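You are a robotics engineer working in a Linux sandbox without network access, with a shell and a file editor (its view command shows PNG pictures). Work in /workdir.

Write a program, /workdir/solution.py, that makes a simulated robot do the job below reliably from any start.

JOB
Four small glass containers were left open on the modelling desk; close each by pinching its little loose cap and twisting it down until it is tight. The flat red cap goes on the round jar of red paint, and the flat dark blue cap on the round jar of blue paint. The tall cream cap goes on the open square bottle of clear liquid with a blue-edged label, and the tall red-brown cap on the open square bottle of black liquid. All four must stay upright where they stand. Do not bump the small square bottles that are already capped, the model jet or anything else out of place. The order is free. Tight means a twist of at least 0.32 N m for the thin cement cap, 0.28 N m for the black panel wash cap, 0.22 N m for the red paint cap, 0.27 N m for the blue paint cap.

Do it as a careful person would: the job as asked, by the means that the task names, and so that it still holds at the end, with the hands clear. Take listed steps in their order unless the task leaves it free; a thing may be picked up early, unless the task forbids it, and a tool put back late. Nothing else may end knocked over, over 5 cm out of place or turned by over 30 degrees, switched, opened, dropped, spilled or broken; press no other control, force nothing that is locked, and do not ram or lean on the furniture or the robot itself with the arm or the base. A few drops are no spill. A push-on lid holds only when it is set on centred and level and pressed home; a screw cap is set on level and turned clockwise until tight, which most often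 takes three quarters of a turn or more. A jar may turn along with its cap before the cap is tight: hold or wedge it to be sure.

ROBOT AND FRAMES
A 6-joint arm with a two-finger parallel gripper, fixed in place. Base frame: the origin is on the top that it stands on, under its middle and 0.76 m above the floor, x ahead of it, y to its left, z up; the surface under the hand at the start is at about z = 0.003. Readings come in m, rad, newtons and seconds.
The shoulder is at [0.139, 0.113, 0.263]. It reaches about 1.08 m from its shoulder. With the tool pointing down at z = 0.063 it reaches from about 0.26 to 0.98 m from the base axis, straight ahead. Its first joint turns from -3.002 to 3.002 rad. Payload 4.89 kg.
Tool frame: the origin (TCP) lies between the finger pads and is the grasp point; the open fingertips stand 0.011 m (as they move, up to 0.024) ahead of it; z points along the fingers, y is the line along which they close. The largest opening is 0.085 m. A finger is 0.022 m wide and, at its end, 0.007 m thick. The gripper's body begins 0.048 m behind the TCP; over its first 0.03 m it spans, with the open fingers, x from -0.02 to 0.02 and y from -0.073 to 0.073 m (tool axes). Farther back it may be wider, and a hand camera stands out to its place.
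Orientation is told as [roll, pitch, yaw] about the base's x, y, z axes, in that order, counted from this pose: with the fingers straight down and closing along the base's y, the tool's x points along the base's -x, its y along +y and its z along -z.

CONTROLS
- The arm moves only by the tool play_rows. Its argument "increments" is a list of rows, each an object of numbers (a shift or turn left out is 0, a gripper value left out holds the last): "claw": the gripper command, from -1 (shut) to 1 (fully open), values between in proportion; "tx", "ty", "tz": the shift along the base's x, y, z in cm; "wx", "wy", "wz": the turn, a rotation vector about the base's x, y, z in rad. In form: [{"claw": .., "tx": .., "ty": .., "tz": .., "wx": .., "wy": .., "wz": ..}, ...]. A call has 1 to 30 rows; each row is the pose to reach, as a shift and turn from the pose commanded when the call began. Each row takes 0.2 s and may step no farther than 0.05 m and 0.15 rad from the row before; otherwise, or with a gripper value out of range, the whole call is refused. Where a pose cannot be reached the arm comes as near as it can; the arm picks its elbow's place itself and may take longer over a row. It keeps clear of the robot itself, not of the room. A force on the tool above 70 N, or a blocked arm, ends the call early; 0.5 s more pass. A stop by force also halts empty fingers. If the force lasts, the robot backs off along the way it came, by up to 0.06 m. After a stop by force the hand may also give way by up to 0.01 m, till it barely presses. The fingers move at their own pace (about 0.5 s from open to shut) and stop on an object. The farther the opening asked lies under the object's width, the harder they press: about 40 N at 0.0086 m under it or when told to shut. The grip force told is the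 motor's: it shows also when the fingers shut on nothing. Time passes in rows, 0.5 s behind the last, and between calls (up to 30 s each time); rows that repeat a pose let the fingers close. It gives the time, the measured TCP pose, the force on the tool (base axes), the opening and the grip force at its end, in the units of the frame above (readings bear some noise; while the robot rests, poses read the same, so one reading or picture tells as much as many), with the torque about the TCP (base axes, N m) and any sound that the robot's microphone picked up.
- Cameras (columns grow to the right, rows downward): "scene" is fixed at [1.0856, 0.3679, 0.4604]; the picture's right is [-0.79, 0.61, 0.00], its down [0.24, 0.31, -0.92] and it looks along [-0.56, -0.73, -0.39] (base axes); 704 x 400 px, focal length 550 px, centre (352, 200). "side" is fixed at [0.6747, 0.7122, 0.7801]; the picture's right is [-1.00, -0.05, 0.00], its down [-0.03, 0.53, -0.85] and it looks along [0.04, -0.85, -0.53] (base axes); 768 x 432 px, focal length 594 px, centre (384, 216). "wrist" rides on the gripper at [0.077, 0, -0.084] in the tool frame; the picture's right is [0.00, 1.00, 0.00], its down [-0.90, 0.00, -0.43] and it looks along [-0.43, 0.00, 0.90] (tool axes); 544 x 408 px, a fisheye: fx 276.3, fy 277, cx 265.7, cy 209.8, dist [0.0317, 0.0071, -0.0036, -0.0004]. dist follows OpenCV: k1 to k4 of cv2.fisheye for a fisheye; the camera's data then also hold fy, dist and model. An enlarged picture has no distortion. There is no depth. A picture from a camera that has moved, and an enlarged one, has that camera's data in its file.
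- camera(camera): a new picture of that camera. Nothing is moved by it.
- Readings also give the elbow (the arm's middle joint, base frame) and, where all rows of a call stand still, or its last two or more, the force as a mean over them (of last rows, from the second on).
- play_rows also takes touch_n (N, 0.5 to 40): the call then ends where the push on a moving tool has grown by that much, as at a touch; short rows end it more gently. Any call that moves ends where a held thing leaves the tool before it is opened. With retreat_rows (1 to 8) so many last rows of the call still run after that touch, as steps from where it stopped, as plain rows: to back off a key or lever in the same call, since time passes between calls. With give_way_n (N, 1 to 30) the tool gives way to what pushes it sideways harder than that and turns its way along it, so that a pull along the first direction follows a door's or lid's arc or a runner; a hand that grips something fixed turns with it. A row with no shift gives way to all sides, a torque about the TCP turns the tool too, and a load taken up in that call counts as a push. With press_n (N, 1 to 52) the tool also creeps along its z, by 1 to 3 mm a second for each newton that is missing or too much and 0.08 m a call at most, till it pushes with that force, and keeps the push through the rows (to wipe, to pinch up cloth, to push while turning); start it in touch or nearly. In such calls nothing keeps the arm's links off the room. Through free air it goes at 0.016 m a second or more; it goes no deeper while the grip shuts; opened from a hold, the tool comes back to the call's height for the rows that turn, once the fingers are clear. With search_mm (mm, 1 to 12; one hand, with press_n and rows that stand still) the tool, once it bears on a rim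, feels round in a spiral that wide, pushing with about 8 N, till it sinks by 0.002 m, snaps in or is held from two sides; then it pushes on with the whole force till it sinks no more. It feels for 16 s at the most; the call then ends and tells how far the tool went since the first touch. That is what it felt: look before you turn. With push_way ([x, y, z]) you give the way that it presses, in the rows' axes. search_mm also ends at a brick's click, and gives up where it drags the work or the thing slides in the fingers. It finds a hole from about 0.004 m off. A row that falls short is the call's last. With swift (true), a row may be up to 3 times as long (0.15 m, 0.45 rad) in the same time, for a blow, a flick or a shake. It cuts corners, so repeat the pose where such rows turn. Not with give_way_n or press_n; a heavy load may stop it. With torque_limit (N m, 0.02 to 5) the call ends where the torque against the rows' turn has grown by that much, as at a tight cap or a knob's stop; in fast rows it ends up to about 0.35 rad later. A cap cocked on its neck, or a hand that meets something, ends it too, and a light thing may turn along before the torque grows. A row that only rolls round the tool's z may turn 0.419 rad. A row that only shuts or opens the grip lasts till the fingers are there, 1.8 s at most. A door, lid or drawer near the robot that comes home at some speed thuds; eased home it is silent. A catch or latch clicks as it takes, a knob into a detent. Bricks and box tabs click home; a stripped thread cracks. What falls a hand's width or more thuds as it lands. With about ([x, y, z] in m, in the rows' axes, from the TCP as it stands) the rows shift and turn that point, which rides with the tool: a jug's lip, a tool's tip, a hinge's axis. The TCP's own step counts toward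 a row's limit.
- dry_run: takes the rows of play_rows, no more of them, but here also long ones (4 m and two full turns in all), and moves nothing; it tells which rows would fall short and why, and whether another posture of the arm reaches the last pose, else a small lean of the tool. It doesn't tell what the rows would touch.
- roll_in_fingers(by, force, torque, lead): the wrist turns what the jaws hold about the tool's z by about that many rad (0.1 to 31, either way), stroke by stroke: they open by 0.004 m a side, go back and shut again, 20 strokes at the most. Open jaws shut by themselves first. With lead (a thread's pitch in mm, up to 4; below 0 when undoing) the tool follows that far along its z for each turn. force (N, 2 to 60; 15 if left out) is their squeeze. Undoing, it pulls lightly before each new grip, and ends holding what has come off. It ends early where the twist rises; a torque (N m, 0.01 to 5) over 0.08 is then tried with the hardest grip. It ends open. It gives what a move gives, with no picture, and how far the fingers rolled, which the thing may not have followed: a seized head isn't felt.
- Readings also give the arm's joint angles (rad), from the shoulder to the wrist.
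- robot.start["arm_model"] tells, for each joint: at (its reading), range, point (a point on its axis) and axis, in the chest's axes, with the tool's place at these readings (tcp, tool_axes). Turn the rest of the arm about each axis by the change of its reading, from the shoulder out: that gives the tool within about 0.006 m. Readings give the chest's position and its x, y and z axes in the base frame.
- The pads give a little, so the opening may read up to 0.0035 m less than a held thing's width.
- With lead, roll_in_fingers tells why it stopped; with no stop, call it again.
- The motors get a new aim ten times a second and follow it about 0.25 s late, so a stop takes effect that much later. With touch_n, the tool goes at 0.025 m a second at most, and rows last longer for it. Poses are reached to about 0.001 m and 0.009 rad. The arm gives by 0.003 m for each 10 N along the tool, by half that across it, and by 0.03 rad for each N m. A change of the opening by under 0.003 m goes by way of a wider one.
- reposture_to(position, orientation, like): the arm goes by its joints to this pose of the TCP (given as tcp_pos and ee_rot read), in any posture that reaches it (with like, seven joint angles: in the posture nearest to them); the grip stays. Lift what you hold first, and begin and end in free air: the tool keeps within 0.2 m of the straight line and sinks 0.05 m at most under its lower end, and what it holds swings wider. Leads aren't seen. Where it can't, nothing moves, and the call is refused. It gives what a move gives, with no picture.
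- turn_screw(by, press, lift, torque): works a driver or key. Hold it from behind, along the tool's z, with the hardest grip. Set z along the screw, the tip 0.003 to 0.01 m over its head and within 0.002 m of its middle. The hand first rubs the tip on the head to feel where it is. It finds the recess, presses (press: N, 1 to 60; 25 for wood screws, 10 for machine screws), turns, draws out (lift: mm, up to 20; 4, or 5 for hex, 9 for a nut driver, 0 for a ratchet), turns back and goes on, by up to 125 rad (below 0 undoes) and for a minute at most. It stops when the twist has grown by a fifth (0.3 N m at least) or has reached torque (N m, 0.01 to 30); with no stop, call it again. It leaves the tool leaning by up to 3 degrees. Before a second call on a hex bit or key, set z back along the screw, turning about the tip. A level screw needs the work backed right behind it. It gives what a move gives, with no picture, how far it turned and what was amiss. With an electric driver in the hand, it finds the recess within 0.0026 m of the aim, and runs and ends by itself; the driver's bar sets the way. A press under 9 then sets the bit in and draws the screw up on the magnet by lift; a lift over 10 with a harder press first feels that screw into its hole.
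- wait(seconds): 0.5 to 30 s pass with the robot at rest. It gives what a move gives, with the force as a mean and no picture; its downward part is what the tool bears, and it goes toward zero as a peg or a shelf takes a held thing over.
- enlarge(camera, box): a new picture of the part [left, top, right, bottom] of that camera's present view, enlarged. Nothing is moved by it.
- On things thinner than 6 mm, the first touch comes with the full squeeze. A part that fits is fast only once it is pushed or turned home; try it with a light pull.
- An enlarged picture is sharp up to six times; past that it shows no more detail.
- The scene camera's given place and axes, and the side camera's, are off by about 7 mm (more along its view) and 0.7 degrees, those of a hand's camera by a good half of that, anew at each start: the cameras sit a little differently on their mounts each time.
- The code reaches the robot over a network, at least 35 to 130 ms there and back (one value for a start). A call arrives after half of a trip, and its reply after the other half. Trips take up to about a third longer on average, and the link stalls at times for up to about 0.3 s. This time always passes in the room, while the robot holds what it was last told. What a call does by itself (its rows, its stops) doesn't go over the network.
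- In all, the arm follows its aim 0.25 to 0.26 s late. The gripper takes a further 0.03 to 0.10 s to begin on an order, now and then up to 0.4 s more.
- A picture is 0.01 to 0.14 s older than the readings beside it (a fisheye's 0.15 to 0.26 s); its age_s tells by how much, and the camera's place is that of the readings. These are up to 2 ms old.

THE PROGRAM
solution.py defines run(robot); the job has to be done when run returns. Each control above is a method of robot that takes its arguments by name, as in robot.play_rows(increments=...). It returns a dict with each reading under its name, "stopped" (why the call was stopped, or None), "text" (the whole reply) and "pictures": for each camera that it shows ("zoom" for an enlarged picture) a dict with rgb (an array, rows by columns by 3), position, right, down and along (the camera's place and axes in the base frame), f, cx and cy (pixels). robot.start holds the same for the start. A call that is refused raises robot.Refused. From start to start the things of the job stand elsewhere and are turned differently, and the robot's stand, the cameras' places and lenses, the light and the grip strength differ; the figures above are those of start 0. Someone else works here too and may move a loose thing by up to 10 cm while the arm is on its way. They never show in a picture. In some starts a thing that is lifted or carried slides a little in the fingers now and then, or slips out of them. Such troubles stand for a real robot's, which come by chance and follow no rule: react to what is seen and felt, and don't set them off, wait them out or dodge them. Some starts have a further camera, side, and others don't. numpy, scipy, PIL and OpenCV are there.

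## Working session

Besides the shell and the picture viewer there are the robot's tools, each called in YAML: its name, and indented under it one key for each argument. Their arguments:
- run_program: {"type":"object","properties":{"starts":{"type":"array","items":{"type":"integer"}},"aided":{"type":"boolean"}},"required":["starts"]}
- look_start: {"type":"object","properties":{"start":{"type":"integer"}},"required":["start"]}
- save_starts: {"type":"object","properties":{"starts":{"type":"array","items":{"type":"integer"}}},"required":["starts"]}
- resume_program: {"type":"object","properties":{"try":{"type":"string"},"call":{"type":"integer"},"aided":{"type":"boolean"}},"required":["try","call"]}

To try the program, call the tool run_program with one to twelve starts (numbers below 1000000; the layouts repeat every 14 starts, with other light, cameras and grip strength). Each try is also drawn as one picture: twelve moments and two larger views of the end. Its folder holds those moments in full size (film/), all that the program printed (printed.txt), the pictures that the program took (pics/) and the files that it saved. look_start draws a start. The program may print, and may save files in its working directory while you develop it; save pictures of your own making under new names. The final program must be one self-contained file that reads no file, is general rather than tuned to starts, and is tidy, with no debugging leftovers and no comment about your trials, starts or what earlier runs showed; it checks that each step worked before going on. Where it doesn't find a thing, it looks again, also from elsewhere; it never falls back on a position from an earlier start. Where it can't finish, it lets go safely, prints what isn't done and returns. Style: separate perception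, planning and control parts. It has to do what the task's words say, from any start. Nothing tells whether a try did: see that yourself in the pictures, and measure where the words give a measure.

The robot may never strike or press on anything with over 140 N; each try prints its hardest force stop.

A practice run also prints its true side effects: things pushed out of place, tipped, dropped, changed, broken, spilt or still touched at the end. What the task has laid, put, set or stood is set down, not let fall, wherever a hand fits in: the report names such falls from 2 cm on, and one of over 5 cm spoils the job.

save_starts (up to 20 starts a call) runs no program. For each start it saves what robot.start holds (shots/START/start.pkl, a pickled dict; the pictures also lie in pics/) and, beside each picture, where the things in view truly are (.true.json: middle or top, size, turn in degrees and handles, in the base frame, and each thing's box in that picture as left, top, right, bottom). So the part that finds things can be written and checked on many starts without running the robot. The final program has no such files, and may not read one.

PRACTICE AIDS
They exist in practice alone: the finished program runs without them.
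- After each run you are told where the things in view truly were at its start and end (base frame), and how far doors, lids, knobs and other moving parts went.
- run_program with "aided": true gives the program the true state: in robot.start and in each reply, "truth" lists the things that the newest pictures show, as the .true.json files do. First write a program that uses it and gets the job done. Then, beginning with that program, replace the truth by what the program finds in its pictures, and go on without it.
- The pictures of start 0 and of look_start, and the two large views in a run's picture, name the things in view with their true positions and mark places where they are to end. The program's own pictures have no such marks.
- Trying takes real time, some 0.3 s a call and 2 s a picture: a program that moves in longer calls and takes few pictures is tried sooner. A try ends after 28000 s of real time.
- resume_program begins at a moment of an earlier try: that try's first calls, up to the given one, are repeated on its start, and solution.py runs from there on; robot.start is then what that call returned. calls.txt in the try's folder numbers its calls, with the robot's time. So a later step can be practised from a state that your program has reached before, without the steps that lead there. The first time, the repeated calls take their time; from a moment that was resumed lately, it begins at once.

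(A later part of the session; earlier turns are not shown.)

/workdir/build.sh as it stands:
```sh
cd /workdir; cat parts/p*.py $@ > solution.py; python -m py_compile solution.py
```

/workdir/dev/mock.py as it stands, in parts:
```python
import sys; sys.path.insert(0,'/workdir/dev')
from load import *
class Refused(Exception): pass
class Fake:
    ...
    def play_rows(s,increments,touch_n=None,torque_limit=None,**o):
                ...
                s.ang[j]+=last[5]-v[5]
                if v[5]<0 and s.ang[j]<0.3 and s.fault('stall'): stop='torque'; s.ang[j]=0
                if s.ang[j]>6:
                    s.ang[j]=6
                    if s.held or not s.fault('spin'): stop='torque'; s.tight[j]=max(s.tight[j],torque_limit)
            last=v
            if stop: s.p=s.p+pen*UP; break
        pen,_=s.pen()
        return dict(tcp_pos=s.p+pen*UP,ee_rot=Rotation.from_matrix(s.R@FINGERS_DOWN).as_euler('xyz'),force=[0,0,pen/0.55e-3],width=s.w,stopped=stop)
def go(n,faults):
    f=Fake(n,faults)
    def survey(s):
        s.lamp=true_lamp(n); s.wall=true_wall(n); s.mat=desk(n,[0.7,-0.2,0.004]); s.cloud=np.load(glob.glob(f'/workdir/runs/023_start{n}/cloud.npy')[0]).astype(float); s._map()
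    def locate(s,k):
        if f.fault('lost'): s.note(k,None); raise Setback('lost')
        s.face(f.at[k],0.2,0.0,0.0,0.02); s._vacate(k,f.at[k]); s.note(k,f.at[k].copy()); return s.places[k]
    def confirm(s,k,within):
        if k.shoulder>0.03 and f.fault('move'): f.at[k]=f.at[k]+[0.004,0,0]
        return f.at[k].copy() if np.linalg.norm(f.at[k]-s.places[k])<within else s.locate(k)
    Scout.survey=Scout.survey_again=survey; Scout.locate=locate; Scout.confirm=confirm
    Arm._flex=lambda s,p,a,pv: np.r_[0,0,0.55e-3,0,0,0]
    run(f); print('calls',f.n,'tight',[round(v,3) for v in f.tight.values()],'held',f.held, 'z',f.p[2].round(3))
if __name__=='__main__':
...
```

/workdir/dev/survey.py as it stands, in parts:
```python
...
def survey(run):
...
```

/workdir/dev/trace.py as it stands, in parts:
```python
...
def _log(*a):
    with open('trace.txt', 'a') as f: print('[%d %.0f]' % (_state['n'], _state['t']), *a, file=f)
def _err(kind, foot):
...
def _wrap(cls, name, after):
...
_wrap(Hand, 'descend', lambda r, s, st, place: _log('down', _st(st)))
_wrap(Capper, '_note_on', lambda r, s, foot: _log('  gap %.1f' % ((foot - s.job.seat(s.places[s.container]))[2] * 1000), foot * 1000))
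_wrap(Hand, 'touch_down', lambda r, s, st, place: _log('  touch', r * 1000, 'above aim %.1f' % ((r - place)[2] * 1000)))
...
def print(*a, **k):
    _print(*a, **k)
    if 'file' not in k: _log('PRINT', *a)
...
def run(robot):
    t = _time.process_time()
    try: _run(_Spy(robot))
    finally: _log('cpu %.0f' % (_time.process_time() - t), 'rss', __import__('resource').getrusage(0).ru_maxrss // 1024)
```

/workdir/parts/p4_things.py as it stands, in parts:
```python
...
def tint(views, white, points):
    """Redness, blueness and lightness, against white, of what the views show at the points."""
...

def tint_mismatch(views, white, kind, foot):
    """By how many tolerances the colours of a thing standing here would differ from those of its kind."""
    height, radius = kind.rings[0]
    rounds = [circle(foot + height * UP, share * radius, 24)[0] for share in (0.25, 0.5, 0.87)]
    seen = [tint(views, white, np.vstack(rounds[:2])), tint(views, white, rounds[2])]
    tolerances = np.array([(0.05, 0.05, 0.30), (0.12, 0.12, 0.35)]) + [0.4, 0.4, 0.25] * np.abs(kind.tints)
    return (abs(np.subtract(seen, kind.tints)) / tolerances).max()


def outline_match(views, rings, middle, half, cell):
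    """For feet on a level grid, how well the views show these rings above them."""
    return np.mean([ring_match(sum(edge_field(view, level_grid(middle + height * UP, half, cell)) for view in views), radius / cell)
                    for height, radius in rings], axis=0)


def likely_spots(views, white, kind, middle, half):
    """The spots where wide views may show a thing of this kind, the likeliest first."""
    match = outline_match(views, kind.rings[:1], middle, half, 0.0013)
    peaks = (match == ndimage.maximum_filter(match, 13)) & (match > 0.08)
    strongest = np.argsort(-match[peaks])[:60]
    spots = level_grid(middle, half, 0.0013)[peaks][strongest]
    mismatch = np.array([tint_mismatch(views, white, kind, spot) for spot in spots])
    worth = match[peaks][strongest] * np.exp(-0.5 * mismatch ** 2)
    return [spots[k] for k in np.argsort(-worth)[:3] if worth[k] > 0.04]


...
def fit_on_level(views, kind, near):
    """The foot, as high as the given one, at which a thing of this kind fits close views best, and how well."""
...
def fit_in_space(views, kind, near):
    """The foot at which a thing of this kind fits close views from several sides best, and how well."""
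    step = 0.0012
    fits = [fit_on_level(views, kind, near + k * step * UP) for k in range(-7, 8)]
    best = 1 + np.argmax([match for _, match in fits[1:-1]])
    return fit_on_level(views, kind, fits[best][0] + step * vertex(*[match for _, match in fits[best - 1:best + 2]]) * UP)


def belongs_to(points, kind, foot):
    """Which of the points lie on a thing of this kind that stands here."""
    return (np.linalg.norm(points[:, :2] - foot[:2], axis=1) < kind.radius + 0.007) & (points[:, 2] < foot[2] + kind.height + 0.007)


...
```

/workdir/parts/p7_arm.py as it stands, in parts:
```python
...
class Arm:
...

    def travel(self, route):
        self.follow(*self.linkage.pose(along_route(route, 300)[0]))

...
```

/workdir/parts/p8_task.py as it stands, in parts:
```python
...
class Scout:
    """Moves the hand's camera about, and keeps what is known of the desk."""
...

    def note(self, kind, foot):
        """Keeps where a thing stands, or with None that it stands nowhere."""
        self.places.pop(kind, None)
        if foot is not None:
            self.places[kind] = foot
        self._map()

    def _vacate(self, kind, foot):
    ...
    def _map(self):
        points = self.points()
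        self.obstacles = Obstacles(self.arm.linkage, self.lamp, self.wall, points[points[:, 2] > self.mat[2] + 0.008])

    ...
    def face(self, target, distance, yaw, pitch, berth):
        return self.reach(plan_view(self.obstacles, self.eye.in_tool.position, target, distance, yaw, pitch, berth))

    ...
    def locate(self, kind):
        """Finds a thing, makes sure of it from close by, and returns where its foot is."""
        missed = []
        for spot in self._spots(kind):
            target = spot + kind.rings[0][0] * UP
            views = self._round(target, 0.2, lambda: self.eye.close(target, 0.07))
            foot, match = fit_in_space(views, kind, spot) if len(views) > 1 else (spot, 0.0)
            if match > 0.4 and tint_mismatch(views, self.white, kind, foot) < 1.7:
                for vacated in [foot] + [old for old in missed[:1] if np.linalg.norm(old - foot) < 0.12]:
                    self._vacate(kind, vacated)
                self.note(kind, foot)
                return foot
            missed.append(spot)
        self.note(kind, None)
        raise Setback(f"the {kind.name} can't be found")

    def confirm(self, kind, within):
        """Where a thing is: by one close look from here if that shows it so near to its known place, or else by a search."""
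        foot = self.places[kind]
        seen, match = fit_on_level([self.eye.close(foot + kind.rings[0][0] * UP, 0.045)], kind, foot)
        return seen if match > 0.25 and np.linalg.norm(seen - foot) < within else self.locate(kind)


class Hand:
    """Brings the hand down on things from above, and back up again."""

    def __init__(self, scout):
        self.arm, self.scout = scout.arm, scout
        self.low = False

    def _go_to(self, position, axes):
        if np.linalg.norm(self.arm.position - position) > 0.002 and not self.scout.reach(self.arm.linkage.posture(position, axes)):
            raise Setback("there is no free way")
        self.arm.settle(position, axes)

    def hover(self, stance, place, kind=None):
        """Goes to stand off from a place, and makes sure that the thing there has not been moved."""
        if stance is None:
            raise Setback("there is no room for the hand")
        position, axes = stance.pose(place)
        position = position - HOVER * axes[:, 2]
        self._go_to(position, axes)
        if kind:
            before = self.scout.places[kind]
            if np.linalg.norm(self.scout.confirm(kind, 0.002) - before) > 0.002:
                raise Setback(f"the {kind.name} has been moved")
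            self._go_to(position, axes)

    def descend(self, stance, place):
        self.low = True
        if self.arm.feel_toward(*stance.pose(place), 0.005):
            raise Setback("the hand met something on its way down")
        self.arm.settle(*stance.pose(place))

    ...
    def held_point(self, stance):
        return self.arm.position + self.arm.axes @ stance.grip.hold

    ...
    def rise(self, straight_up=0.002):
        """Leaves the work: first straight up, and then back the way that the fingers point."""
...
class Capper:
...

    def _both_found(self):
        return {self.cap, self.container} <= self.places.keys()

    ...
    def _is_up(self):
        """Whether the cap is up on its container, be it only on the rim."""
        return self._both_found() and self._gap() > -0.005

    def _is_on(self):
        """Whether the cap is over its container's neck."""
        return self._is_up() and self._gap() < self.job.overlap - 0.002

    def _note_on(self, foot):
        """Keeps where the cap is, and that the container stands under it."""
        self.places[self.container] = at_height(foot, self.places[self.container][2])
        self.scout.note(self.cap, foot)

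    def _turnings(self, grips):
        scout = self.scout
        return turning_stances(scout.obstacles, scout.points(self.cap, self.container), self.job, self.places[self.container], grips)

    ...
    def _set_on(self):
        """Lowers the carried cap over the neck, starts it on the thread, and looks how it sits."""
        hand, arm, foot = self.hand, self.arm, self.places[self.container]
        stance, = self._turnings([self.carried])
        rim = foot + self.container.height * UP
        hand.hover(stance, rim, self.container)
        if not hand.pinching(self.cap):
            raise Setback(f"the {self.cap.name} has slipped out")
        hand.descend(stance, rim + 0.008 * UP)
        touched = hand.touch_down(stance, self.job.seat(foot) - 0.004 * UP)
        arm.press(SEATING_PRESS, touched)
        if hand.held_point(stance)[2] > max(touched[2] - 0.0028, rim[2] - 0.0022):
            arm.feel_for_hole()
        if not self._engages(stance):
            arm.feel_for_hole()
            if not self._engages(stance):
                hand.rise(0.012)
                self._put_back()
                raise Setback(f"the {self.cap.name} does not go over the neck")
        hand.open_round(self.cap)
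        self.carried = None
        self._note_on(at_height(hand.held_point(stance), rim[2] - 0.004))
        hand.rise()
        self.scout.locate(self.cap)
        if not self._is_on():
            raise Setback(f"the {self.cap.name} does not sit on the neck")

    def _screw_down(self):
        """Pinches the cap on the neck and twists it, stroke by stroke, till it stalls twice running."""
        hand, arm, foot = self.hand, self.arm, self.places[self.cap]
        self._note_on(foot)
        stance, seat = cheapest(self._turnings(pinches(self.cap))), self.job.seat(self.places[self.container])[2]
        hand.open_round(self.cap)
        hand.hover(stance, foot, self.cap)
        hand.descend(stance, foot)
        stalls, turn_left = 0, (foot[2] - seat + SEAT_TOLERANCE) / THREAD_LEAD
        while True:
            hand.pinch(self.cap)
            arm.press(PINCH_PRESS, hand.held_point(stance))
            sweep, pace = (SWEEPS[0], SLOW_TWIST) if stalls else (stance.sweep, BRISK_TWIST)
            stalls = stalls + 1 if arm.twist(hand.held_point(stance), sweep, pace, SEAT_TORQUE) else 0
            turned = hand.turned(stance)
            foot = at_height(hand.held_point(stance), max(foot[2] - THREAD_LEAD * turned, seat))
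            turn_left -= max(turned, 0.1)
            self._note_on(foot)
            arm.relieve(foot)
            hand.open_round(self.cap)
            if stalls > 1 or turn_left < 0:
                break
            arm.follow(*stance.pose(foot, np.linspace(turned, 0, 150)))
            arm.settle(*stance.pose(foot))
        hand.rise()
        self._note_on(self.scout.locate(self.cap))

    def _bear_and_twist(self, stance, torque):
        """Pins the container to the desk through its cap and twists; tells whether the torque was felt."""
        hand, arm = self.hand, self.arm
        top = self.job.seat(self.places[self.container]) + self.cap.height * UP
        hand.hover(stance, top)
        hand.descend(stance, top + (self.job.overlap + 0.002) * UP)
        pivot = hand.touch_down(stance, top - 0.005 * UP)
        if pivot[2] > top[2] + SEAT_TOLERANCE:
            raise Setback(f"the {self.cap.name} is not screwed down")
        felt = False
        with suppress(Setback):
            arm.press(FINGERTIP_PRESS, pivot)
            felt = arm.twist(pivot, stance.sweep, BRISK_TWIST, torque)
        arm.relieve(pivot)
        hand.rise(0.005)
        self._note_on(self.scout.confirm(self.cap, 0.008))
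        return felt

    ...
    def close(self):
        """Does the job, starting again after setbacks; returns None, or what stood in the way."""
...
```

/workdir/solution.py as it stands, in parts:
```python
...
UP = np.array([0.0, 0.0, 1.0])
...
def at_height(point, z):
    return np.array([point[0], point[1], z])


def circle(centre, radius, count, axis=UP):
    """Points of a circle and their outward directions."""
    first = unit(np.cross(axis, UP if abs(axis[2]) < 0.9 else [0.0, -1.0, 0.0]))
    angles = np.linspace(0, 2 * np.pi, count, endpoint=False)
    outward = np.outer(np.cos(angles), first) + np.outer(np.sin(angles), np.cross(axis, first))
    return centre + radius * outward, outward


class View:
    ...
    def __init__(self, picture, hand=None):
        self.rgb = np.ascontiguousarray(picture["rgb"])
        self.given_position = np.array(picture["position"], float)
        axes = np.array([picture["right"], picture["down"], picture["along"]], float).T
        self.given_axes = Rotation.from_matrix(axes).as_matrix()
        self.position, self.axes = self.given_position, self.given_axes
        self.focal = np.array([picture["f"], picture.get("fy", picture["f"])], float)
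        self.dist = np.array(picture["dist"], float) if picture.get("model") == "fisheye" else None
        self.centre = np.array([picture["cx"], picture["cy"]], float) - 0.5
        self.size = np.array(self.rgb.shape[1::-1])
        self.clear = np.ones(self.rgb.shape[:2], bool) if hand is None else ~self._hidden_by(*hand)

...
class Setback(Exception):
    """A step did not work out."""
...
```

```bash
cd /workdir && awk '{d=$2-p; p=$2; if (d>12) print $0, d}' runs/027_start44/calls.txt | head -20
python - <<'E'
def sub(path, old, new):
    s=open(path).read(); assert s.count(old)==1, (path, old, s.count(old)); open(path,'w').write(s.replace(old,new))
p='/workdir/parts/p4_things.py'
s=open(p).read()
a=s.index('def tint_mismatch'); b=s.index('def outline_match')
s=s[:a]+'''def resemblance(views, white, kind, foot, match):
    """How much a thing whose outline matches so well here is like this kind, colours and all; 1 at the most."""
    height, radius = kind.rings[0]
    rounds = [circle(foot + height * UP, share * radius, 24)[0] for share in (0.25, 0.5, 0.87)]
    seen = [tint(views, white, np.vstack(rounds[:2])), tint(views, white, rounds[2])]
    tolerances = np.array([(0.05, 0.05, 0.30), (0.12, 0.12, 0.35)]) + np.abs(kind.tints) @ [(0.4, 0, 0), (0, 0.4, 0), (0.04, 0.04, 0.25)]
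    return match ** 2 * np.exp(-0.5 * ((np.subtract(seen, kind.tints) / tolerances) ** 2).max())


'''+s[b:]
open(p,'w').write(s)
sub(p,'''    mismatch = np.array([tint_mismatch(views, white, kind, spot) for spot in spots])
    worth = match[peaks][strongest] * np.exp(-0.5 * mismatch ** 2)
    return [spots[k] for k in np.argsort(-worth)[:3] if worth[k] > 0.04]
''','''    worth = np.array([resemblance(views, white, kind, *found) for found in zip(spots, match[peaks][strongest])])
    return [spots[k] for k in np.argsort(-worth)[:4] if worth[k] > 0.015]
''')
sub(p,'''def belongs_to(''','''def identify(views, white, kind, near):
    """The foot of the thing that close views show near here, if it is more like this kind than like any other, or None."""
    foot, match = fit_in_space(views, kind, near)
    rivals = [resemblance(views, white, other, *fit_on_level(views, other, at_height(foot, near[2])))
              for job in JOBS for other in (job.cap, job.container) if other is not kind]
    return foot if match > 0.37 and resemblance(views, white, kind, foot, match) > max(0.05, *rivals) else None


def belongs_to(''')

p='/workdir/parts/p8_task.py'
sub(p,'''            foot, match = fit_in_space(views, kind, spot) if len(views) > 1 else (spot, 0.0)
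            if match > 0.4 and tint_mismatch(views, self.white, kind, foot) < 1.7:
''','''            foot = identify(views, self.white, kind, spot) if len(views) > 1 else None
            if foot is not None:
''')
sub(p,'''    def note(self, kind, foot):
        """Keeps where a thing stands, or with None that it stands nowhere."""
        self.places.pop(kind, None)
        if foot is not None:
            self.places[kind] = foot
        self._map()
''','''    def has_found(self, job):
        return {job.cap, job.container} <= self.places.keys()

    def _gap(self, job):
        return (self.places[job.cap] - job.seat(self.places[job.container]))[2] if self.has_found(job) else -np.inf

    def is_covered(self, job):
        """Whether the cap is up on its container, be it only on the rim."""
        return self._gap(job) > -0.005

    def is_capped(self, job):
        """Whether the cap is over its container's neck."""
        return -0.005 < self._gap(job) < job.overlap - 0.002

    def note(self, kind, foot):
        """Keeps where a thing stands, or with None that it stands nowhere; a capped container goes with its cap."""
        self.places.pop(kind, None)
        if foot is not None:
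            self.places[kind] = foot
        for job in JOBS:
            if kind is job.cap and self.is_capped(job):
                self.places[job.container] = at_height(foot, self.places[job.container][2])
        self._map()
''')
s=open(p).read()
a=s.index('    def confirm(self'); b=s.index('class Hand:')
s=s[:a]+'''    def glance(self, kind, within):
        """Where one close look from here shows a thing, if that is so near to its known place, or None."""
        foot = self.places[kind]
        seen, match = fit_on_level([self.eye.close(foot + kind.rings[0][0] * UP, 0.045)], kind, foot)
        return seen if match > 0.22 and np.linalg.norm(seen - foot) < within else None

    def confirm(self, kind, within):
        """Where a thing is, by a glance or else by a search."""
        seen = self.glance(kind, within)
        return self.locate(kind) if seen is None else seen

    def check_round(self, job):
        """Looks whether the things of the other jobs that stood near this one's container have been moved."""
        here = self.places[job.container]
        for other in JOBS:
            for kind in (other.cap,) if self.is_covered(other) else (other.cap, other.container):
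                foot = self.places.get(kind)
                if other is not job and foot is not None and np.linalg.norm(foot - here) < 0.19:
                    with suppress(Setback):
                        if self.face(foot + kind.rings[0][0] * UP, 0.22, np.arctan2(*-self.arm.axes[1::-1, 0]), 0.0, 0.02):
                            self.confirm(kind, 0.004)


'''+s[b:]
a=s.index('    def _both_found'); b=s.index('    def _turnings')
s=s[:a]+s[b:]
s=s.replace('self._both_found()','self.scout.has_found(self.job)').replace('self._is_up()','self.scout.is_covered(self.job)').replace('self._is_on()','self.scout.is_capped(self.job)')
open(p,'w').write(s)
sub(p,'self._note_on(at_height(hand.held_point(stance), rim[2] - 0.004))','self.scout.note(self.cap, at_height(hand.held_point(stance), rim[2] - 0.004))')
sub(p,'''        self._note_on(foot)
        stance, seat =''','''        self.scout.check_round(self.job)
        stance, seat =''')
sub(p,'''            self._note_on(foot)
''','''            self.scout.note(self.cap, foot)
''')
sub(p,'self._note_on(self.scout.locate(self.cap))','self.scout.locate(self.cap)')
sub(p,'self._note_on(self.scout.confirm(self.cap, 0.008))','self.scout.note(self.cap, self.scout.confirm(self.cap, 0.008))')
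sub(p,'''        if kind:
            before = self.scout.places[kind]
            if np.linalg.norm(self.scout.confirm(kind, 0.002) - before) > 0.002:
                raise Setback(f"the {kind.name} has been moved")
            self._go_to(position, axes)
''','''        if kind and self.scout.glance(kind, 0.002) is None:
            self.scout.insist_on(kind)
            self._go_to(position, axes)
''')
sub(p,'''    def check_round(self, job):
''','''    def insist_on(self, kind):
        """Finds a thing anew, which is a setback if it is no longer where it was."""
        before = self.places[kind]
        if np.linalg.norm(self.locate(kind) - before) > 0.002:
            raise Setback(f"the {kind.name} has been moved")

    def check_round(self, job):
''')
sub(p,'''        hand.descend(stance, rim + 0.008 * UP)
        touched''','''        hand.descend(stance, rim + 0.018 * UP)
        if self.scout.glance(self.container, 0.004) is None:
            hand.rise()
            self.scout.insist_on(self.container)
            hand.hover(stance, rim)
        hand.descend(stance, rim + 0.008 * UP)
        touched''')
s=open('/workdir/dev/trace.py').read()
s=s.replace("""_wrap(Capper, '_note_on', lambda r, s, foot: _log('  gap %.1f' % ((foot - s.job.seat(s.places[s.container]))[2] * 1000), foot * 1000))""",
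"""_wrap(Scout, 'note', lambda r, s, k, foot: [_log('  gap %.1f' % (s._gap(j) * 1000), foot * 1000) for j in JOBS if j.cap is k and s.is_covered(j)])
_wrap(None, 'identify', lambda r, *a: r is None and _log('  rejected'))""")
open('/workdir/dev/trace.py','w').write(s)
s=open('/workdir/dev/mock.py').read()
s=s.replace("def confirm(s,k,within):","def glance(s,k,within):").replace("else s.locate(k)","else None").replace("Scout.confirm=confirm","Scout.glance=glance")
s=s.replace("    run(f); print(","    run(f); print(")
open('/workdir/dev/mock.py','w').write(s)
E
sh build.sh dev/trace.py; grep -n "tint_mismatch\|_note_on" solution.py
cat > dev/mock2.py <<'E'
# the traced solution.py itself on the mock robot
import sys,os; sys.path.insert(0,'/workdir/dev'); os.chdir('/workdir/tmp')
src=open('/workdir/dev/mock.py').read().replace("from load import *","from load import *\nexec(open('/workdir/solution.py').read())").replace("stopped=stop)","stopped=stop,text='')")
if os.path.exists('trace.txt'): os.remove('trace.txt')
exec(src)
E
export OMP_NUM_THREADS=1; python dev/mock2.py 8 miss=1 slip=1 stall=3 force=1 spin=2 move=2 lost=1 2>&1 | tail -22 | head -c 2000; grep -c . tmp/trace.txt; grep "HOOK" tmp/trace.txt | head -3
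```

```text
66 115.3 s play_rows 30.9
72 143.1 s play_rows 19.1
102 221.2 s play_rows 14.6
108 268.9 s play_rows 34
114 308.7 s play_rows 31.8
197 431.6 s play_rows 12.2
202 449.1 s play_rows 12.8
204 462.6 s play_rows 13.5
206 494.4 s play_rows 31.7
208 506.8 s play_rows 12.3
   FAULT lost
   FAULT miss
thin cement: the fingers did not close on the thin cement cap
   FAULT slip
thin cement: a move was cut short (held thing left)
   FAULT move
thin cement: the thin cement has been moved
   FAULT move
thin cement: the thin cement has been moved
   FAULT stall
   FAULT stall
thin cement: the thin cement cap does not go over the neck
   FAULT stall
   FAULT force
   FAULT spin
   FAULT spin
red paint jar: closed and tight
blue paint jar: closed and tight
black panel wash: closed and tight
thin cement: closed and tight
calls 350 tight [0.292, 0.292, 0.36, 0.335] held None z 0.283
288
```

```bash
cd /workdir && python - <<'E'
def sub(path, old, new):
    s=open(path).read(); assert s.count(old)==1, (path, old, s.count(old)); open(path,'w').write(s.replace(old,new))
sub('parts/p8_task.py','np.arctan2(*-self.arm.axes[1::-1, 0])','self.arm.yaw()')
sub('parts/p7_arm.py','''    def travel(self, route):
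''','''    def yaw(self):
        return np.arctan2(-self.axes[1, 0], -self.axes[0, 0])

    def travel(self, route):
''')
E
sh build.sh dev/trace.py
OMP_NUM_THREADS=1 python dev/mock2.py 0 2>&1 | tail -5; grep -c HOOK tmp/trace.txt
```

```text
red paint jar: closed and tight
blue paint jar: closed and tight
black panel wash: closed and tight
thin cement: closed and tight
calls 308 tight [0.292, 0.292, 0.36, 0.4] held None z 0.284
0
```

run_program:
  starts: [51,44,43,49,53,54,47,55]
  aided: true

```text
start 51: the program ran to its end; ended at 1258 s after 646 calls; force stops 0; side effects: none; picture: runs/028_start51/film.png
truly, at the start (base frame, m): black panel wash middle [0.622, -0.363, 0.028], turned 76.0 degrees; thin cement middle [0.817, -0.407, 0.028], turned -103.0 degrees; red paint jar middle [0.664, -0.475, 0.024], turned 88.0 degrees; blue paint jar middle [0.756, -0.41, 0.024], turned -146.0 degrees; grey panel wash middle [0.6, -0.43, 0.028], turned -150.0 degrees; port wing middle [0.567, -0.087, 0.072], turned -138.0 degrees; cockpit canopy middle [0.64, -0.045, 0.012], turned 172.0 degrees; desk lamp shade middle [0.395, -0.19, 0.283], turned to 0.0 degrees (shut 0.0, open 45.0); port wheel middle [0.613, -0.144, 0.035], turned -150.0 degrees; missile pylon middle [0.72, -0.105, 0.031], turned -136.0 degrees; port tailplane middle [0.519, -0.177, 0.061], turned to 0.0 degrees (shut 0.0, open 16.0); model jet middle [0.686, -0.16, 0.075], turned -150.0 degrees; red paint cap middle [0.8, -0.04, 0.012], turned 180.0 degrees; work mat middle [0.679, -0.148, 0.004], turned 180.0 degrees; turntable plate middle [0.697, -0.162, 0.02], turned to -0.0 degrees (shut 0.0, open 360.0); masking marker middle [0.343, -0.073, 0.009],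 turned -180.0 degrees
truly, at the end (base frame, m): black panel wash middle [0.621, -0.362, 0.028], turned 80.0 degrees; thin cement middle [0.818, -0.41, 0.028], turned -93.0 degrees; red paint jar middle [0.665, -0.476, 0.024], turned 78.0 degrees; blue paint jar middle [0.757, -0.408, 0.024], turned -163.0 degrees; grey panel wash middle [0.6, -0.43, 0.028], turned -150.0 degrees; model jet middle [0.686, -0.16, 0.075], turned -150.0 degrees; port wing middle [0.567, -0.087, 0.072], turned -138.0 degrees; starboard wing middle [0.69, -0.299, 0.072], turned 18.0 degrees; missile pylon middle [0.72, -0.105, 0.031], turned -136.0 degrees; port wheel middle [0.613, -0.144, 0.035], turned -150.0 degrees; turntable plate middle [0.697, -0.162, 0.02], turned to -0.0 degrees (shut 0.0, open 360.0); paint turntable middle [0.697, -0.162, 0.009], turned 180.0 degrees; work mat middle [0.679, -0.148, 0.004], turned 180.0 degrees; port tailplane middle [0.519, -0.177, 0.061], turned to 0.0 degrees (shut 0.0, open 16.0); starboard tailplane middle [0.589, -0.296, 0.061], turned to 0.0 degrees (shut 0.0, open 16.0); desk lamp shade middle [0.395, -0.19, 0.283], turned to 0.0 degrees (shut 0.0, open 45.0)
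truly, parts that move: desk lamp shade turns from 0 (shut) to 45 (open) degrees: 0 at the start, 0 to 0 on the way, 0 at the end; port tailplane turns from 0 (shut) to 16 (open) degrees: 0 at the start, 0 to 0 on the way, 0 at the end; turntable plate turns from 0 (shut) to 360 (open) degrees: -0 at the start, -0 to -0 on the way, -0 at the end; starboard tailplane turns from 0 (shut) to 16 (open) degrees: 0 at the start, 0 to 0 on the way, 0 at the end; port wing spar turns from 48 (shut) to 0 (open) degrees: 0 at the start, 0 to 0 on the way, 0 at the end; airbrush trigger slides from 0 (shut) to 3 (open) mm: -0 at the start, -0 to -0 on the way, -0 at the end; speaker key slides from 0 (shut) to 2 (open) mm: -0 at the start, -0 to -0 on the way, -0 at the end; starboard wing spar turns from 48 (shut) to 0 (open) degrees: 0 at the start, 0 to 0 on the way, 0 at the end
red paint jar: closed and tight
blue paint jar: closed and tight
black panel wash: closed and tight
thin cement: closed and tight

start 44: the program ran to its end; ended at 1256 s after 705 calls; force stops 0; side effects: none; picture: runs/028_start44/film.png
truly, at the start (base frame, m): black panel wash middle [0.735, -0.45, 0.028], turned -29.0 degrees; thin cement middle [0.831, -0.459, 0.028], turned 71.0 degrees; red paint jar middle [0.782, -0.384, 0.024], turned 73.0 degrees; blue paint jar middle [0.89, -0.33, 0.024], turned 180.0 degrees; grey panel wash middle [0.6, -0.43, 0.028], turned -150.0 degrees; desk lamp shade middle [0.395, -0.19, 0.283], turned to 0.0 degrees (shut 0.0, open 45.0); port tailplane middle [0.519, -0.177, 0.061], turned to 0.0 degrees (shut 0.0, open 16.0); starboard tailplane middle [0.589, -0.296, 0.061], turned to 0.0 degrees (shut 0.0, open 16.0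); port wing middle [0.567, -0.087, 0.072], turned -138.0 degrees; desk lamp arm middle [0.204, -0.402, 0.309], turned to 0.0 degrees (shut 0.0, open 75.0); starboard wing middle [0.69, -0.298, 0.072], turned 18.0 degrees; model jet middle [0.686, -0.159, 0.075], turned -150.0 degrees; grey panel wash cap middle [0.6, -0.43, 0.056], turned -150.0 degrees; pipette middle [0.449, -0.443, 0.031], turned 107.0 degrees; pipette middle [0.444, -0.444, 0.039], turned 135.0 degrees; pipette middle [0.445, -0.45, 0.027], turned -93.0 degrees
truly, at the end (base frame, m): black panel wash middle [0.731, -0.451, 0.028], turned -32.0 degrees; thin cement middle [0.821, -0.456, 0.028], turned 75.0 degrees; red paint jar middle [0.785, -0.386, 0.024], turned 64.0 degrees; blue paint jar middle [0.89, -0.328, 0.024], turned 166.0 degrees; grey panel wash middle [0.6, -0.43, 0.028], turned -150.0 degrees; model jet middle [0.686, -0.159, 0.075], turned -150.0 degrees; port wing middle [0.567, -0.087, 0.072], turned -138.0 degrees; starboard wing middle [0.69, -0.298, 0.072], turned 18.0 degrees; missile pylon middle [0.72, -0.105, 0.031], turned -136.0 degrees; turntable plate middle [0.697, -0.162, 0.02], turned to 0.0 degrees (shut 0.0, open 360.0); paint turntable middle [0.697, -0.162, 0.009], turned 180.0 degrees; work mat middle [0.679, -0.148, 0.004], turned 180.0 degrees; port tailplane middle [0.519, -0.177, 0.061], turned to 0.0 degrees (shut 0.0, open 16.0); starboard tailplane middle [0.589, -0.296, 0.061], turned to 0.0 degrees (shut 0.0, open 16.0); cockpit canopy middle [0.64, -0.044, 0.012], turned 172.0 degrees; desk lamp shade middle [0.395, -0.19, 0.283], turned to 0.0 degrees (shut 0.0, open 45.0)
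truly, parts that move: desk lamp shade turns from 0 (shut) to 45 (open) degrees: 0 at the start, 0 to 0 on the way, 0 at the end; port tailplane turns from 0 (shut) to 16 (open) degrees: 0 at the start, 0 to 0 on the way, 0 at the end; starboard tailplane turns from 0 (shut) to 16 (open) degrees: 0 at the start, 0 to 0 on the way, 0 at the end; desk lamp arm turns from 0 (shut) to 75 (open) degrees: 0 at the start, 0 to 0 on the way, 0 at the end; turntable plate turns from 0 (shut) to 360 (open) degrees: -0 at the start, -0 to -0 on the way, 0 at the end; port wing spar turns from 48 (shut) to 0 (open) degrees: 0 at the start, 0 to 0 on the way, 0 at the end; airbrush trigger slides from 0 (shut) to 3 (open) mm: -0 at the start, -0 to -0 on the way, -0 at the end; speaker key slides from 0 (shut) to 2 (open) mm: -0 at the start, -0 to -0 on the way, -0 at the end
red paint jar: closed and tight
blue paint jar: closed and tight
black panel wash: closed and tight
thin cement: closed and tight

start 43: the program ran to its end; ended at 1282 s after 694 calls; force stops 0; side effects: none; picture: runs/028_start43/film.png
truly, at the start (base frame, m): black panel wash middle [0.772, -0.445, 0.028], turned -167.0 degrees; thin cement middle [0.698, -0.439, 0.028], turned -98.0 degrees; red paint jar middle [0.66, -0.354, 0.024], turned 23.0 degrees; blue paint jar middle [0.834, -0.456, 0.024], turned -48.0 degrees; grey panel wash middle [0.6, -0.43, 0.028], turned -150.0 degrees; desk lamp shade middle [0.395, -0.19, 0.283], turned to 0.0 degrees (shut 0.0, open 45.0); port wing middle [0.567, -0.087, 0.072], turned -138.0 degrees; masking marker middle [0.343, -0.073, 0.009], turned -180.0 degrees; cockpit canopy middle [0.64, -0.045, 0.012], turned 172.0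 degrees; lid middle [0.293, -0.093, 0.009], turned 179.0 degrees; port tailplane middle [0.519, -0.177, 0.061], turned to 0.0 degrees (shut 0.0, open 16.0); port wheel middle [0.613, -0.144, 0.035], turned -150.0 degrees; model jet middle [0.686, -0.16, 0.075], turned -150.0 degrees; missile pylon middle [0.72, -0.105, 0.031], turned -136.0 degrees; work mat middle [0.679, -0.148, 0.004], turned 180.0 degrees
truly, at the end (base frame, m): black panel wash middle [0.77, -0.446, 0.028], turned -163.0 degrees; thin cement middle [0.697, -0.439, 0.028], turned -99.0 degrees; red paint jar middle [0.657, -0.355, 0.024], turned 10.0 degrees; blue paint jar middle [0.835, -0.459, 0.024], turned -65.0 degrees; grey panel wash middle [0.6, -0.43, 0.028], turned -150.0 degrees; model jet middle [0.686, -0.16, 0.075], turned -150.0 degrees; starboard wing middle [0.69, -0.299, 0.072], turned 18.0 degrees; port wing middle [0.567, -0.087, 0.072], turned -138.0 degrees; missile pylon middle [0.72, -0.105, 0.031], turned -136.0 degrees; port wheel middle [0.613, -0.144, 0.035], turned -150.0 degrees; turntable plate middle [0.697, -0.162, 0.02], turned to 0.0 degrees (shut 0.0, open 360.0); paint turntable middle [0.697, -0.162, 0.009], turned 180.0 degrees; work mat middle [0.679, -0.148, 0.004], turned 180.0 degrees; starboard tailplane middle [0.589, -0.296, 0.061], turned to 0.0 degrees (shut 0.0, open 16.0); port tailplane middle [0.519, -0.177, 0.061], turned to 0.0 degrees (shut 0.0, open 16.0); cockpit canopy middle [0.64, -0.045, 0.012], turned 172.0 degrees
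truly, parts that move: desk lamp shade turns from 0 (shut) to 45 (open) degrees: 0 at the start, 0 to 0 on the way, 0 at the end; port tailplane turns from 0 (shut) to 16 (open) degrees: 0 at the start, 0 to 0 on the way, 0 at the end; starboard tailplane turns from 0 (shut) to 16 (open) degrees: 0 at the start, 0 to 0 on the way, 0 at the end; turntable plate turns from 0 (shut) to 360 (open) degrees: -0 at the start, -0 to -0 on the way, 0 at the end; port wing spar turns from 48 (shut) to 0 (open) degrees: 0 at the start, 0 to 0 on the way, 0 at the end; speaker key slides from 0 (shut) to 2 (open) mm: -0 at the start, -0 to -0 on the way, -0 at the end; airbrush trigger slides from 0 (shut) to 3 (open) mm: -0 at the start, -0 to -0 on the way, -0 at the end; starboard wing spar turns from 48 (shut) to 0 (open) degrees: 0 at the start, 0 to 0 on the way, 0 at the end
red paint jar: closed and tight
blue paint jar: closed and tight
black panel wash: closed and tight
thin cement: closed and tight

start 49: the program ran to its end; ended at 1340 s after 702 calls; force stops 0; side effects: none; picture: runs/028_start49/film.png
truly, at the start (base frame, m): black panel wash middle [0.734, -0.383, 0.028], turned -16.0 degrees; thin cement middle [0.638, -0.358, 0.028], turned 170.0 degrees; red paint jar middle [0.533, -0.39, 0.024], turned -147.0 degrees; blue paint jar middle [0.89, -0.33, 0.024], turned 180.0 degrees; grey panel wash middle [0.6, -0.43, 0.028], turned -150.0 degrees; desk lamp shade middle [0.395, -0.19, 0.283], turned to 0.0 degrees (shut 0.0, open 45.0); desk lamp arm middle [0.204, -0.402, 0.309], turned to 0.0 degrees (shut 0.0, open 75.0); pipette middle [0.444, -0.444, 0.039], turned 135.0 degrees; pipette middle [0.449, -0.461,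 0.036], turned -90.0 degrees; pipette middle [0.449, -0.443, 0.031], turned 107.0 degrees; pipette middle [0.444, -0.457, 0.026], turned -93.0 degrees; pipette middle [0.442, -0.469, 0.036], turned -92.0 degrees; pipette middle [0.453, -0.481, 0.033], turned -89.0 degrees; pipette middle [0.445, -0.45, 0.027], turned -93.0 degrees; pipette middle [0.442, -0.487, 0.029], turned -97.0 degrees; pipette middle [0.439, -0.462, 0.019], turned -92.0 degrees
truly, at the end (base frame, m): black panel wash middle [0.734, -0.383, 0.028], turned -13.0 degrees; thin cement middle [0.636, -0.356, 0.028], turned 174.0 degrees; red paint jar middle [0.531, -0.39, 0.024], turned -159.0 degrees; blue paint jar middle [0.892, -0.333, 0.024], turned 162.0 degrees; grey panel wash middle [0.6, -0.43, 0.028], turned -150.0 degrees; model jet middle [0.686, -0.159, 0.075], turned -150.0 degrees; port wing middle [0.567, -0.087, 0.072], turned -138.0 degrees; starboard wing middle [0.69, -0.298, 0.072], turned 18.0 degrees; port wheel middle [0.613, -0.144, 0.035], turned -150.0 degrees; missile pylon middle [0.72, -0.105, 0.031], turned -136.0 degrees; turntable plate middle [0.697, -0.162, 0.02], turned to -0.0 degrees (shut 0.0, open 360.0); port tailplane middle [0.519, -0.177, 0.061], turned to 0.0 degrees (shut 0.0, open 16.0); work mat middle [0.679, -0.148, 0.004], turned -180.0 degrees; starboard tailplane middle [0.589, -0.296, 0.061], turned to 0.0 degrees (shut 0.0, open 16.0); desk lamp shade middle [0.395, -0.19, 0.283], turned to 0.0 degrees (shut 0.0, open 45.0); cockpit canopy middle [0.64, -0.044, 0.012], turned 173.0 degrees
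truly, parts that move: desk lamp shade turns from 0 (shut) to 45 (open) degrees: 0 at the start, 0 to 0 on the way, 0 at the end; desk lamp arm turns from 0 (shut) to 75 (open) degrees: 0 at the start, 0 to 0 on the way, 0 at the end; port tailplane turns from 0 (shut) to 16 (open) degrees: 0 at the start, 0 to 0 on the way, 0 at the end; starboard tailplane turns from 0 (shut) to 16 (open) degrees: 0 at the start, 0 to 0 on the way, 0 at the end; turntable plate turns from 0 (shut) to 360 (open) degrees: -0 at the start, -0 to -0 on the way, -0 at the end; port wing spar turns from 48 (shut) to 0 (open) degrees: 0 at the start, 0 to 0 on the way, 0 at the end; airbrush trigger slides from 0 (shut) to 3 (open) mm: -0 at the start, -0 to -0 on the way, -0 at the end; speaker key slides from 0 (shut) to 2 (open) mm: -0 at the start, -0 to -0 on the way, -0 at the end
red paint jar: closed and tight
blue paint jar: closed and tight
black panel wash: closed and tight
thin cement: closed and tight

start 53: the program ran to its end; ended at 1252 s after 658 calls; force stops 1, the hardest at 70 N; side effects: none; picture: runs/028_start53/film.png
truly, at the start (base frame, m): black panel wash middle [0.792, -0.356, 0.028], turned -176.0 degrees; thin cement middle [0.659, -0.44, 0.028], turned -3.0 degrees; red paint jar middle [0.615, -0.368, 0.024], turned -30.0 degrees; blue paint jar middle [0.89, -0.33, 0.024], turned 180.0 degrees; grey panel wash middle [0.6, -0.43, 0.028], turned -150.0 degrees; port wing middle [0.567, -0.087, 0.072], turned -138.0 degrees; desk lamp shade middle [0.395, -0.19, 0.283], turned to 0.0 degrees (shut 0.0, open 45.0); cockpit canopy middle [0.64, -0.045, 0.012], turned 172.0 degrees; port tailplane middle [0.519, -0.177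, 0.061], turned to 0.0 degrees (shut 0.0, open 16.0); port wheel middle [0.613, -0.144, 0.035], turned -150.0 degrees; masking marker middle [0.343, -0.073, 0.009], turned -180.0 degrees; model jet middle [0.686, -0.16, 0.075], turned -150.0 degrees; missile pylon middle [0.72, -0.105, 0.031], turned -136.0 degrees; lid middle [0.293, -0.093, 0.009], turned 179.0 degrees; work mat middle [0.679, -0.148, 0.004], turned 180.0 degrees; turntable plate middle [0.697, -0.162, 0.02], turned to -0.0 degrees (shut 0.0, open 360.0)
truly, at the end (base frame, m): black panel wash middle [0.793, -0.356, 0.028], turned 177.0 degrees; thin cement middle [0.657, -0.438, 0.028], turned 1.0 degrees; red paint jar middle [0.615, -0.372, 0.024], turned -41.0 degrees; blue paint jar middle [0.891, -0.328, 0.024], turned 165.0 degrees; grey panel wash middle [0.6, -0.43, 0.028], turned -150.0 degrees; model jet middle [0.686, -0.16, 0.075], turned -150.0 degrees; port wing middle [0.567, -0.087, 0.072], turned -138.0 degrees; starboard wing middle [0.69, -0.299, 0.072], turned 18.0 degrees; missile pylon middle [0.72, -0.105, 0.031], turned -136.0 degrees; port wheel middle [0.613, -0.144, 0.035], turned -150.0 degrees; turntable plate middle [0.697, -0.162, 0.02], turned to -0.0 degrees (shut 0.0, open 360.0); paint turntable middle [0.697, -0.162, 0.009], turned 180.0 degrees; work mat middle [0.679, -0.148, 0.004], turned 180.0 degrees; port tailplane middle [0.519, -0.177, 0.061], turned to 0.0 degrees (shut 0.0, open 16.0); starboard tailplane middle [0.589, -0.296, 0.061], turned to 0.0 degrees (shut 0.0, open 16.0); cockpit canopy middle [0.64, -0.045, 0.012], turned 172.0 degrees
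truly, parts that move: desk lamp shade turns from 0 (shut) to 45 (open) degrees: 0 at the start, 0 to 0 on the way, 0 at the end; port tailplane turns from 0 (shut) to 16 (open) degrees: 0 at the start, 0 to 0 on the way, 0 at the end; turntable plate turns from 0 (shut) to 360 (open) degrees: -0 at the start, -0 to -0 on the way, -0 at the end; starboard tailplane turns from 0 (shut) to 16 (open) degrees: 0 at the start, 0 to 0 on the way, 0 at the end; port wing spar turns from 48 (shut) to 0 (open) degrees: 0 at the start, 0 to 0 on the way, 0 at the end; speaker key slides from 0 (shut) to 2 (open) mm: -0 at the start, -0 to -0 on the way, -0 at the end; airbrush trigger slides from 0 (shut) to 3 (open) mm: -0 at the start, -0 to -0 on the way, -0 at the end; starboard wing spar turns from 48 (shut) to 0 (open) degrees: 0 at the start, 0 to 0 on the way, 0 at the end
red paint jar: closed and tight
blue paint jar: closed and tight
black panel wash: closed and tight
thin cement: closed and tight

start 54: the program ran to its end; ended at 1279 s after 693 calls; force stops 0; side effects: none; picture: runs/028_start54/film.png
truly, at the start (base frame, m): black panel wash middle [0.774, -0.375, 0.028], turned 13.0 degrees; thin cement middle [0.628, -0.357, 0.028], turned 154.0 degrees; red paint jar middle [0.748, -0.455, 0.024], turned 73.0 degrees; blue paint jar middle [0.89, -0.33, 0.024], turned 180.0 degrees; grey panel wash middle [0.6, -0.43, 0.028], turned -150.0 degrees; port wing middle [0.567, -0.087, 0.072], turned -138.0 degrees; desk lamp shade middle [0.395, -0.19, 0.283], turned to 0.0 degrees (shut 0.0, open 45.0); cockpit canopy middle [0.64, -0.045, 0.012], turned 172.0 degrees; port tailplane middle [0.519, -0.177, 0.061], turned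 to 0.0 degrees (shut 0.0, open 16.0); masking marker middle [0.343, -0.073, 0.009], turned -180.0 degrees; port wheel middle [0.613, -0.144, 0.035], turned -150.0 degrees; model jet middle [0.686, -0.16, 0.075], turned -150.0 degrees; missile pylon middle [0.72, -0.105, 0.031], turned -136.0 degrees; lid middle [0.293, -0.093, 0.009], turned 179.0 degrees; work mat middle [0.679, -0.148, 0.004], turned 180.0 degrees; turntable plate middle [0.697, -0.162, 0.02], turned to -0.0 degrees (shut 0.0, open 360.0)
truly, at the end (base frame, m): black panel wash middle [0.776, -0.375, 0.028], turned 1.0 degrees; thin cement middle [0.631, -0.359, 0.028], turned 156.0 degrees; red paint jar middle [0.746, -0.457, 0.024], turned 66.0 degrees; blue paint jar middle [0.891, -0.331, 0.024], turned 164.0 degrees; grey panel wash middle [0.6, -0.43, 0.028], turned -150.0 degrees; model jet middle [0.686, -0.16, 0.075], turned -150.0 degrees; port wing middle [0.567, -0.087, 0.072], turned -138.0 degrees; starboard wing middle [0.69, -0.299, 0.072], turned 18.0 degrees; missile pylon middle [0.72, -0.105, 0.031], turned -136.0 degrees; port wheel middle [0.613, -0.144, 0.035], turned -150.0 degrees; turntable plate middle [0.697, -0.162, 0.02], turned to -0.0 degrees (shut 0.0, open 360.0); paint turntable middle [0.697, -0.162, 0.009], turned 180.0 degrees; work mat middle [0.679, -0.148, 0.004], turned 180.0 degrees; port tailplane middle [0.519, -0.177, 0.061], turned to 0.0 degrees (shut 0.0, open 16.0); starboard tailplane middle [0.589, -0.296, 0.061], turned to 0.0 degrees (shut 0.0, open 16.0); cockpit canopy middle [0.64, -0.045, 0.012], turned 172.0 degrees
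truly, parts that move: desk lamp shade turns from 0 (shut) to 45 (open) degrees: 0 at the start, 0 to 0 on the way, 0 at the end; port tailplane turns from 0 (shut) to 16 (open) degrees: 0 at the start, 0 to 0 on the way, 0 at the end; turntable plate turns from 0 (shut) to 360 (open) degrees: -0 at the start, -0 to -0 on the way, -0 at the end; starboard tailplane turns from 0 (shut) to 16 (open) degrees: 0 at the start, 0 to 0 on the way, 0 at the end; port wing spar turns from 48 (shut) to 0 (open) degrees: 0 at the start, 0 to 0 on the way, 0 at the end; airbrush trigger slides from 0 (shut) to 3 (open) mm: -0 at the start, -0 to -0 on the way, -0 at the end; speaker key slides from 0 (shut) to 2 (open) mm: -0 at the start, -0 to -0 on the way, -0 at the end; starboard wing spar turns from 48 (shut) to 0 (open) degrees: 0 at the start, 0 to 0 on the way, 0 at the end
red paint jar: closed and tight
blue paint jar: closed and tight
black panel wash: closed and tight
thin cement: closed and tight

start 47: the program ran to its end; ended at 1387 s after 772 calls; force stops 0; side effects: none; picture: runs/028_start47/film.png
truly, at the start (base frame, m): black panel wash middle [0.523, -0.403, 0.028], turned 1.0 degrees; thin cement middle [0.83, -0.393, 0.028], turned -163.0 degrees; red paint jar middle [0.733, -0.351, 0.024], turned 38.0 degrees; blue paint jar middle [0.89, -0.33, 0.024], turned 180.0 degrees; grey panel wash middle [0.6, -0.43, 0.028], turned -150.0 degrees; port wing middle [0.567, -0.087, 0.072], turned -138.0 degrees; port wing spar middle [0.603, -0.113, 0.072], turned to 0.0 degrees (shut 48.0, open 0.0); cockpit canopy middle [0.64, -0.044, 0.012], turned 172.0 degrees; missile pylon middle [0.72, -0.105, 0.031], turned -136.0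 degrees; port wheel middle [0.613, -0.144, 0.035], turned -150.0 degrees; model jet middle [0.686, -0.159, 0.075], turned -150.0 degrees; red paint cap middle [0.8, -0.04, 0.012], turned 180.0 degrees; port tailplane middle [0.519, -0.177, 0.061], turned to 0.0 degrees (shut 0.0, open 16.0); work mat middle [0.679, -0.148, 0.004], turned 180.0 degrees; turntable plate middle [0.697, -0.162, 0.02], turned to -0.0 degrees (shut 0.0, open 360.0); paint turntable middle [0.697, -0.162, 0.009], turned -180.0 degrees
truly, at the end (base frame, m): black panel wash middle [0.512, -0.411, 0.028], turned 28.0 degrees; thin cement middle [0.827, -0.393, 0.028], turned -156.0 degrees; red paint jar middle [0.735, -0.353, 0.024], turned 27.0 degrees; blue paint jar middle [0.892, -0.332, 0.024], turned 161.0 degrees; grey panel wash middle [0.6, -0.43, 0.028], turned -150.0 degrees; model jet middle [0.686, -0.159, 0.075], turned -150.0 degrees; port wing middle [0.567, -0.087, 0.072], turned -138.0 degrees; starboard wing middle [0.69, -0.298, 0.072], turned 18.0 degrees; missile pylon middle [0.72, -0.105, 0.031], turned -136.0 degrees; port wheel middle [0.613, -0.144, 0.035], turned -150.0 degrees; turntable plate middle [0.697, -0.162, 0.02], turned to -0.0 degrees (shut 0.0, open 360.0); paint turntable middle [0.697, -0.162, 0.009], turned 180.0 degrees; port tailplane middle [0.519, -0.177, 0.061], turned to 0.0 degrees (shut 0.0, open 16.0); work mat middle [0.679, -0.148, 0.004], turned 180.0 degrees; starboard tailplane middle [0.589, -0.296, 0.061], turned to 0.0 degrees (shut 0.0, open 16.0); cockpit canopy middle [0.64, -0.044, 0.012], turned 172.0 degrees
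truly, parts that move: port wing spar turns from 48 (shut) to 0 (open) degrees: 0 at the start, 0 to 0 on the way, 0 at the end; port tailplane turns from 0 (shut) to 16 (open) degrees: 0 at the start, 0 to 0 on the way, 0 at the end; turntable plate turns from 0 (shut) to 360 (open) degrees: -0 at the start, -0 to -0 on the way, -0 at the end; desk lamp shade turns from 0 (shut) to 45 (open) degrees: 0 at the start, 0 to 0 on the way, 0 at the end; starboard tailplane turns from 0 (shut) to 16 (open) degrees: 0 at the start, 0 to 0 on the way, 0 at the end; airbrush trigger slides from 0 (shut) to 3 (open) mm: -0 at the start, -0 to -0 on the way, -0 at the end; speaker key slides from 0 (shut) to 2 (open) mm: -0 at the start, -0 to -0 on the way, -0 at the end; starboard wing spar turns from 48 (shut) to 0 (open) degrees: 0 at the start, 0 to 0 on the way, 0 at the end
red paint jar: what the hand bears on gives way
red paint jar: closed and tight
blue paint jar: closed and tight
black panel wash: closed and tight
thin cement: closed and tight

start 55: the program ran to its end; ended at 1300 s after 739 calls; force stops 0; side effects: none; picture: runs/028_start55/film.png
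truly, at the start (base frame, m): black panel wash middle [0.8, 0.261, 0.028], turned -167.0 degrees; thin cement middle [0.842, 0.203, 0.028], turned -175.0 degrees; red paint jar middle [0.658, 0.091, 0.024], turned -23.0 degrees; blue paint jar middle [0.863, 0.396, 0.024], turned -135.0 degrees; grey panel wash middle [0.728, 0.12, 0.028], turned -105.0 degrees; desk lamp shade middle [0.413, 0.145, 0.283], turned to 0.0 degrees (shut 0.0, open 45.0); desk lamp arm middle [0.429, -0.14, 0.309], turned to 0.0 degrees (shut 0.0, open 75.0); sponge middle [0.286, -0.004, 0.019]; lid middle [0.273, 0.142, 0.009], turned -136.0 degrees; masking marker middle [0.294, 0.191, 0.009], turned -135.0 degrees; sanding block middle [0.382, 0.064, 0.011], turned -45.0 degrees
truly, at the end (base frame, m): black panel wash middle [0.797, 0.262, 0.028], turned -160.0 degrees; thin cement middle [0.841, 0.204, 0.028], turned -170.0 degrees; red paint jar middle [0.658, 0.098, 0.024], turned -34.0 degrees; blue paint jar middle [0.864, 0.394, 0.024], turned -153.0 degrees; grey panel wash middle [0.728, 0.12, 0.028], turned -105.0 degrees; model jet middle [0.598, 0.372, 0.075], turned -105.0 degrees; starboard wing middle [0.699, 0.277, 0.072], turned 63.0 degrees; port wing middle [0.462, 0.339, 0.072], turned -93.0 degrees; missile pylon middle [0.583, 0.435, 0.031], turned -91.0 degrees; port wheel middle [0.535, 0.332, 0.035], turned -105.0 degrees; turntable plate middle [0.607, 0.378, 0.02], turned to -0.0 degrees (shut 0.0, open 360.0); paint turntable middle [0.607, 0.378, 0.009], turned -135.0 degrees; work mat middle [0.585, 0.375, 0.004], turned -135.0 degrees; starboard tailplane middle [0.626, 0.207, 0.061], turned to 0.0 degrees (shut 0.0, open 16.0); port tailplane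 middle [0.492, 0.242, 0.061], turned to 0.0 degrees (shut 0.0, open 16.0); cockpit canopy middle [0.484, 0.421, 0.012], turned -143.0 degrees
truly, parts that move: desk lamp shade turns from 0 (shut) to 45 (open) degrees: 0 at the start, 0 to 0 on the way, 0 at the end; desk lamp arm turns from 0 (shut) to 75 (open) degrees: 0 at the start, 0 to 0 on the way, 0 at the end; port tailplane turns from 0 (shut) to 16 (open) degrees: 0 at the start, 0 to 0 on the way, 0 at the end; starboard tailplane turns from 0 (shut) to 16 (open) degrees: 0 at the start, 0 to 0 on the way, 0 at the end; turntable plate turns from 0 (shut) to 360 (open) degrees: -0 at the start, -0 to -0 on the way, -0 at the end; port wing spar turns from 48 (shut) to 0 (open) degrees: 0 at the start, 0 to 0 on the way, 0 at the end; airbrush trigger slides from 0 (shut) to 3 (open) mm: -0 at the start, -0 to -0 on the way, -0 at the end; speaker key slides from 0 (shut) to 2 (open) mm: -0 at the start, -0 to -0 on the way, -0 at the end
red paint jar: closed and tight
blue paint jar: closed and tight
black panel wash: closed and tight
thin cement: closed and tight
```

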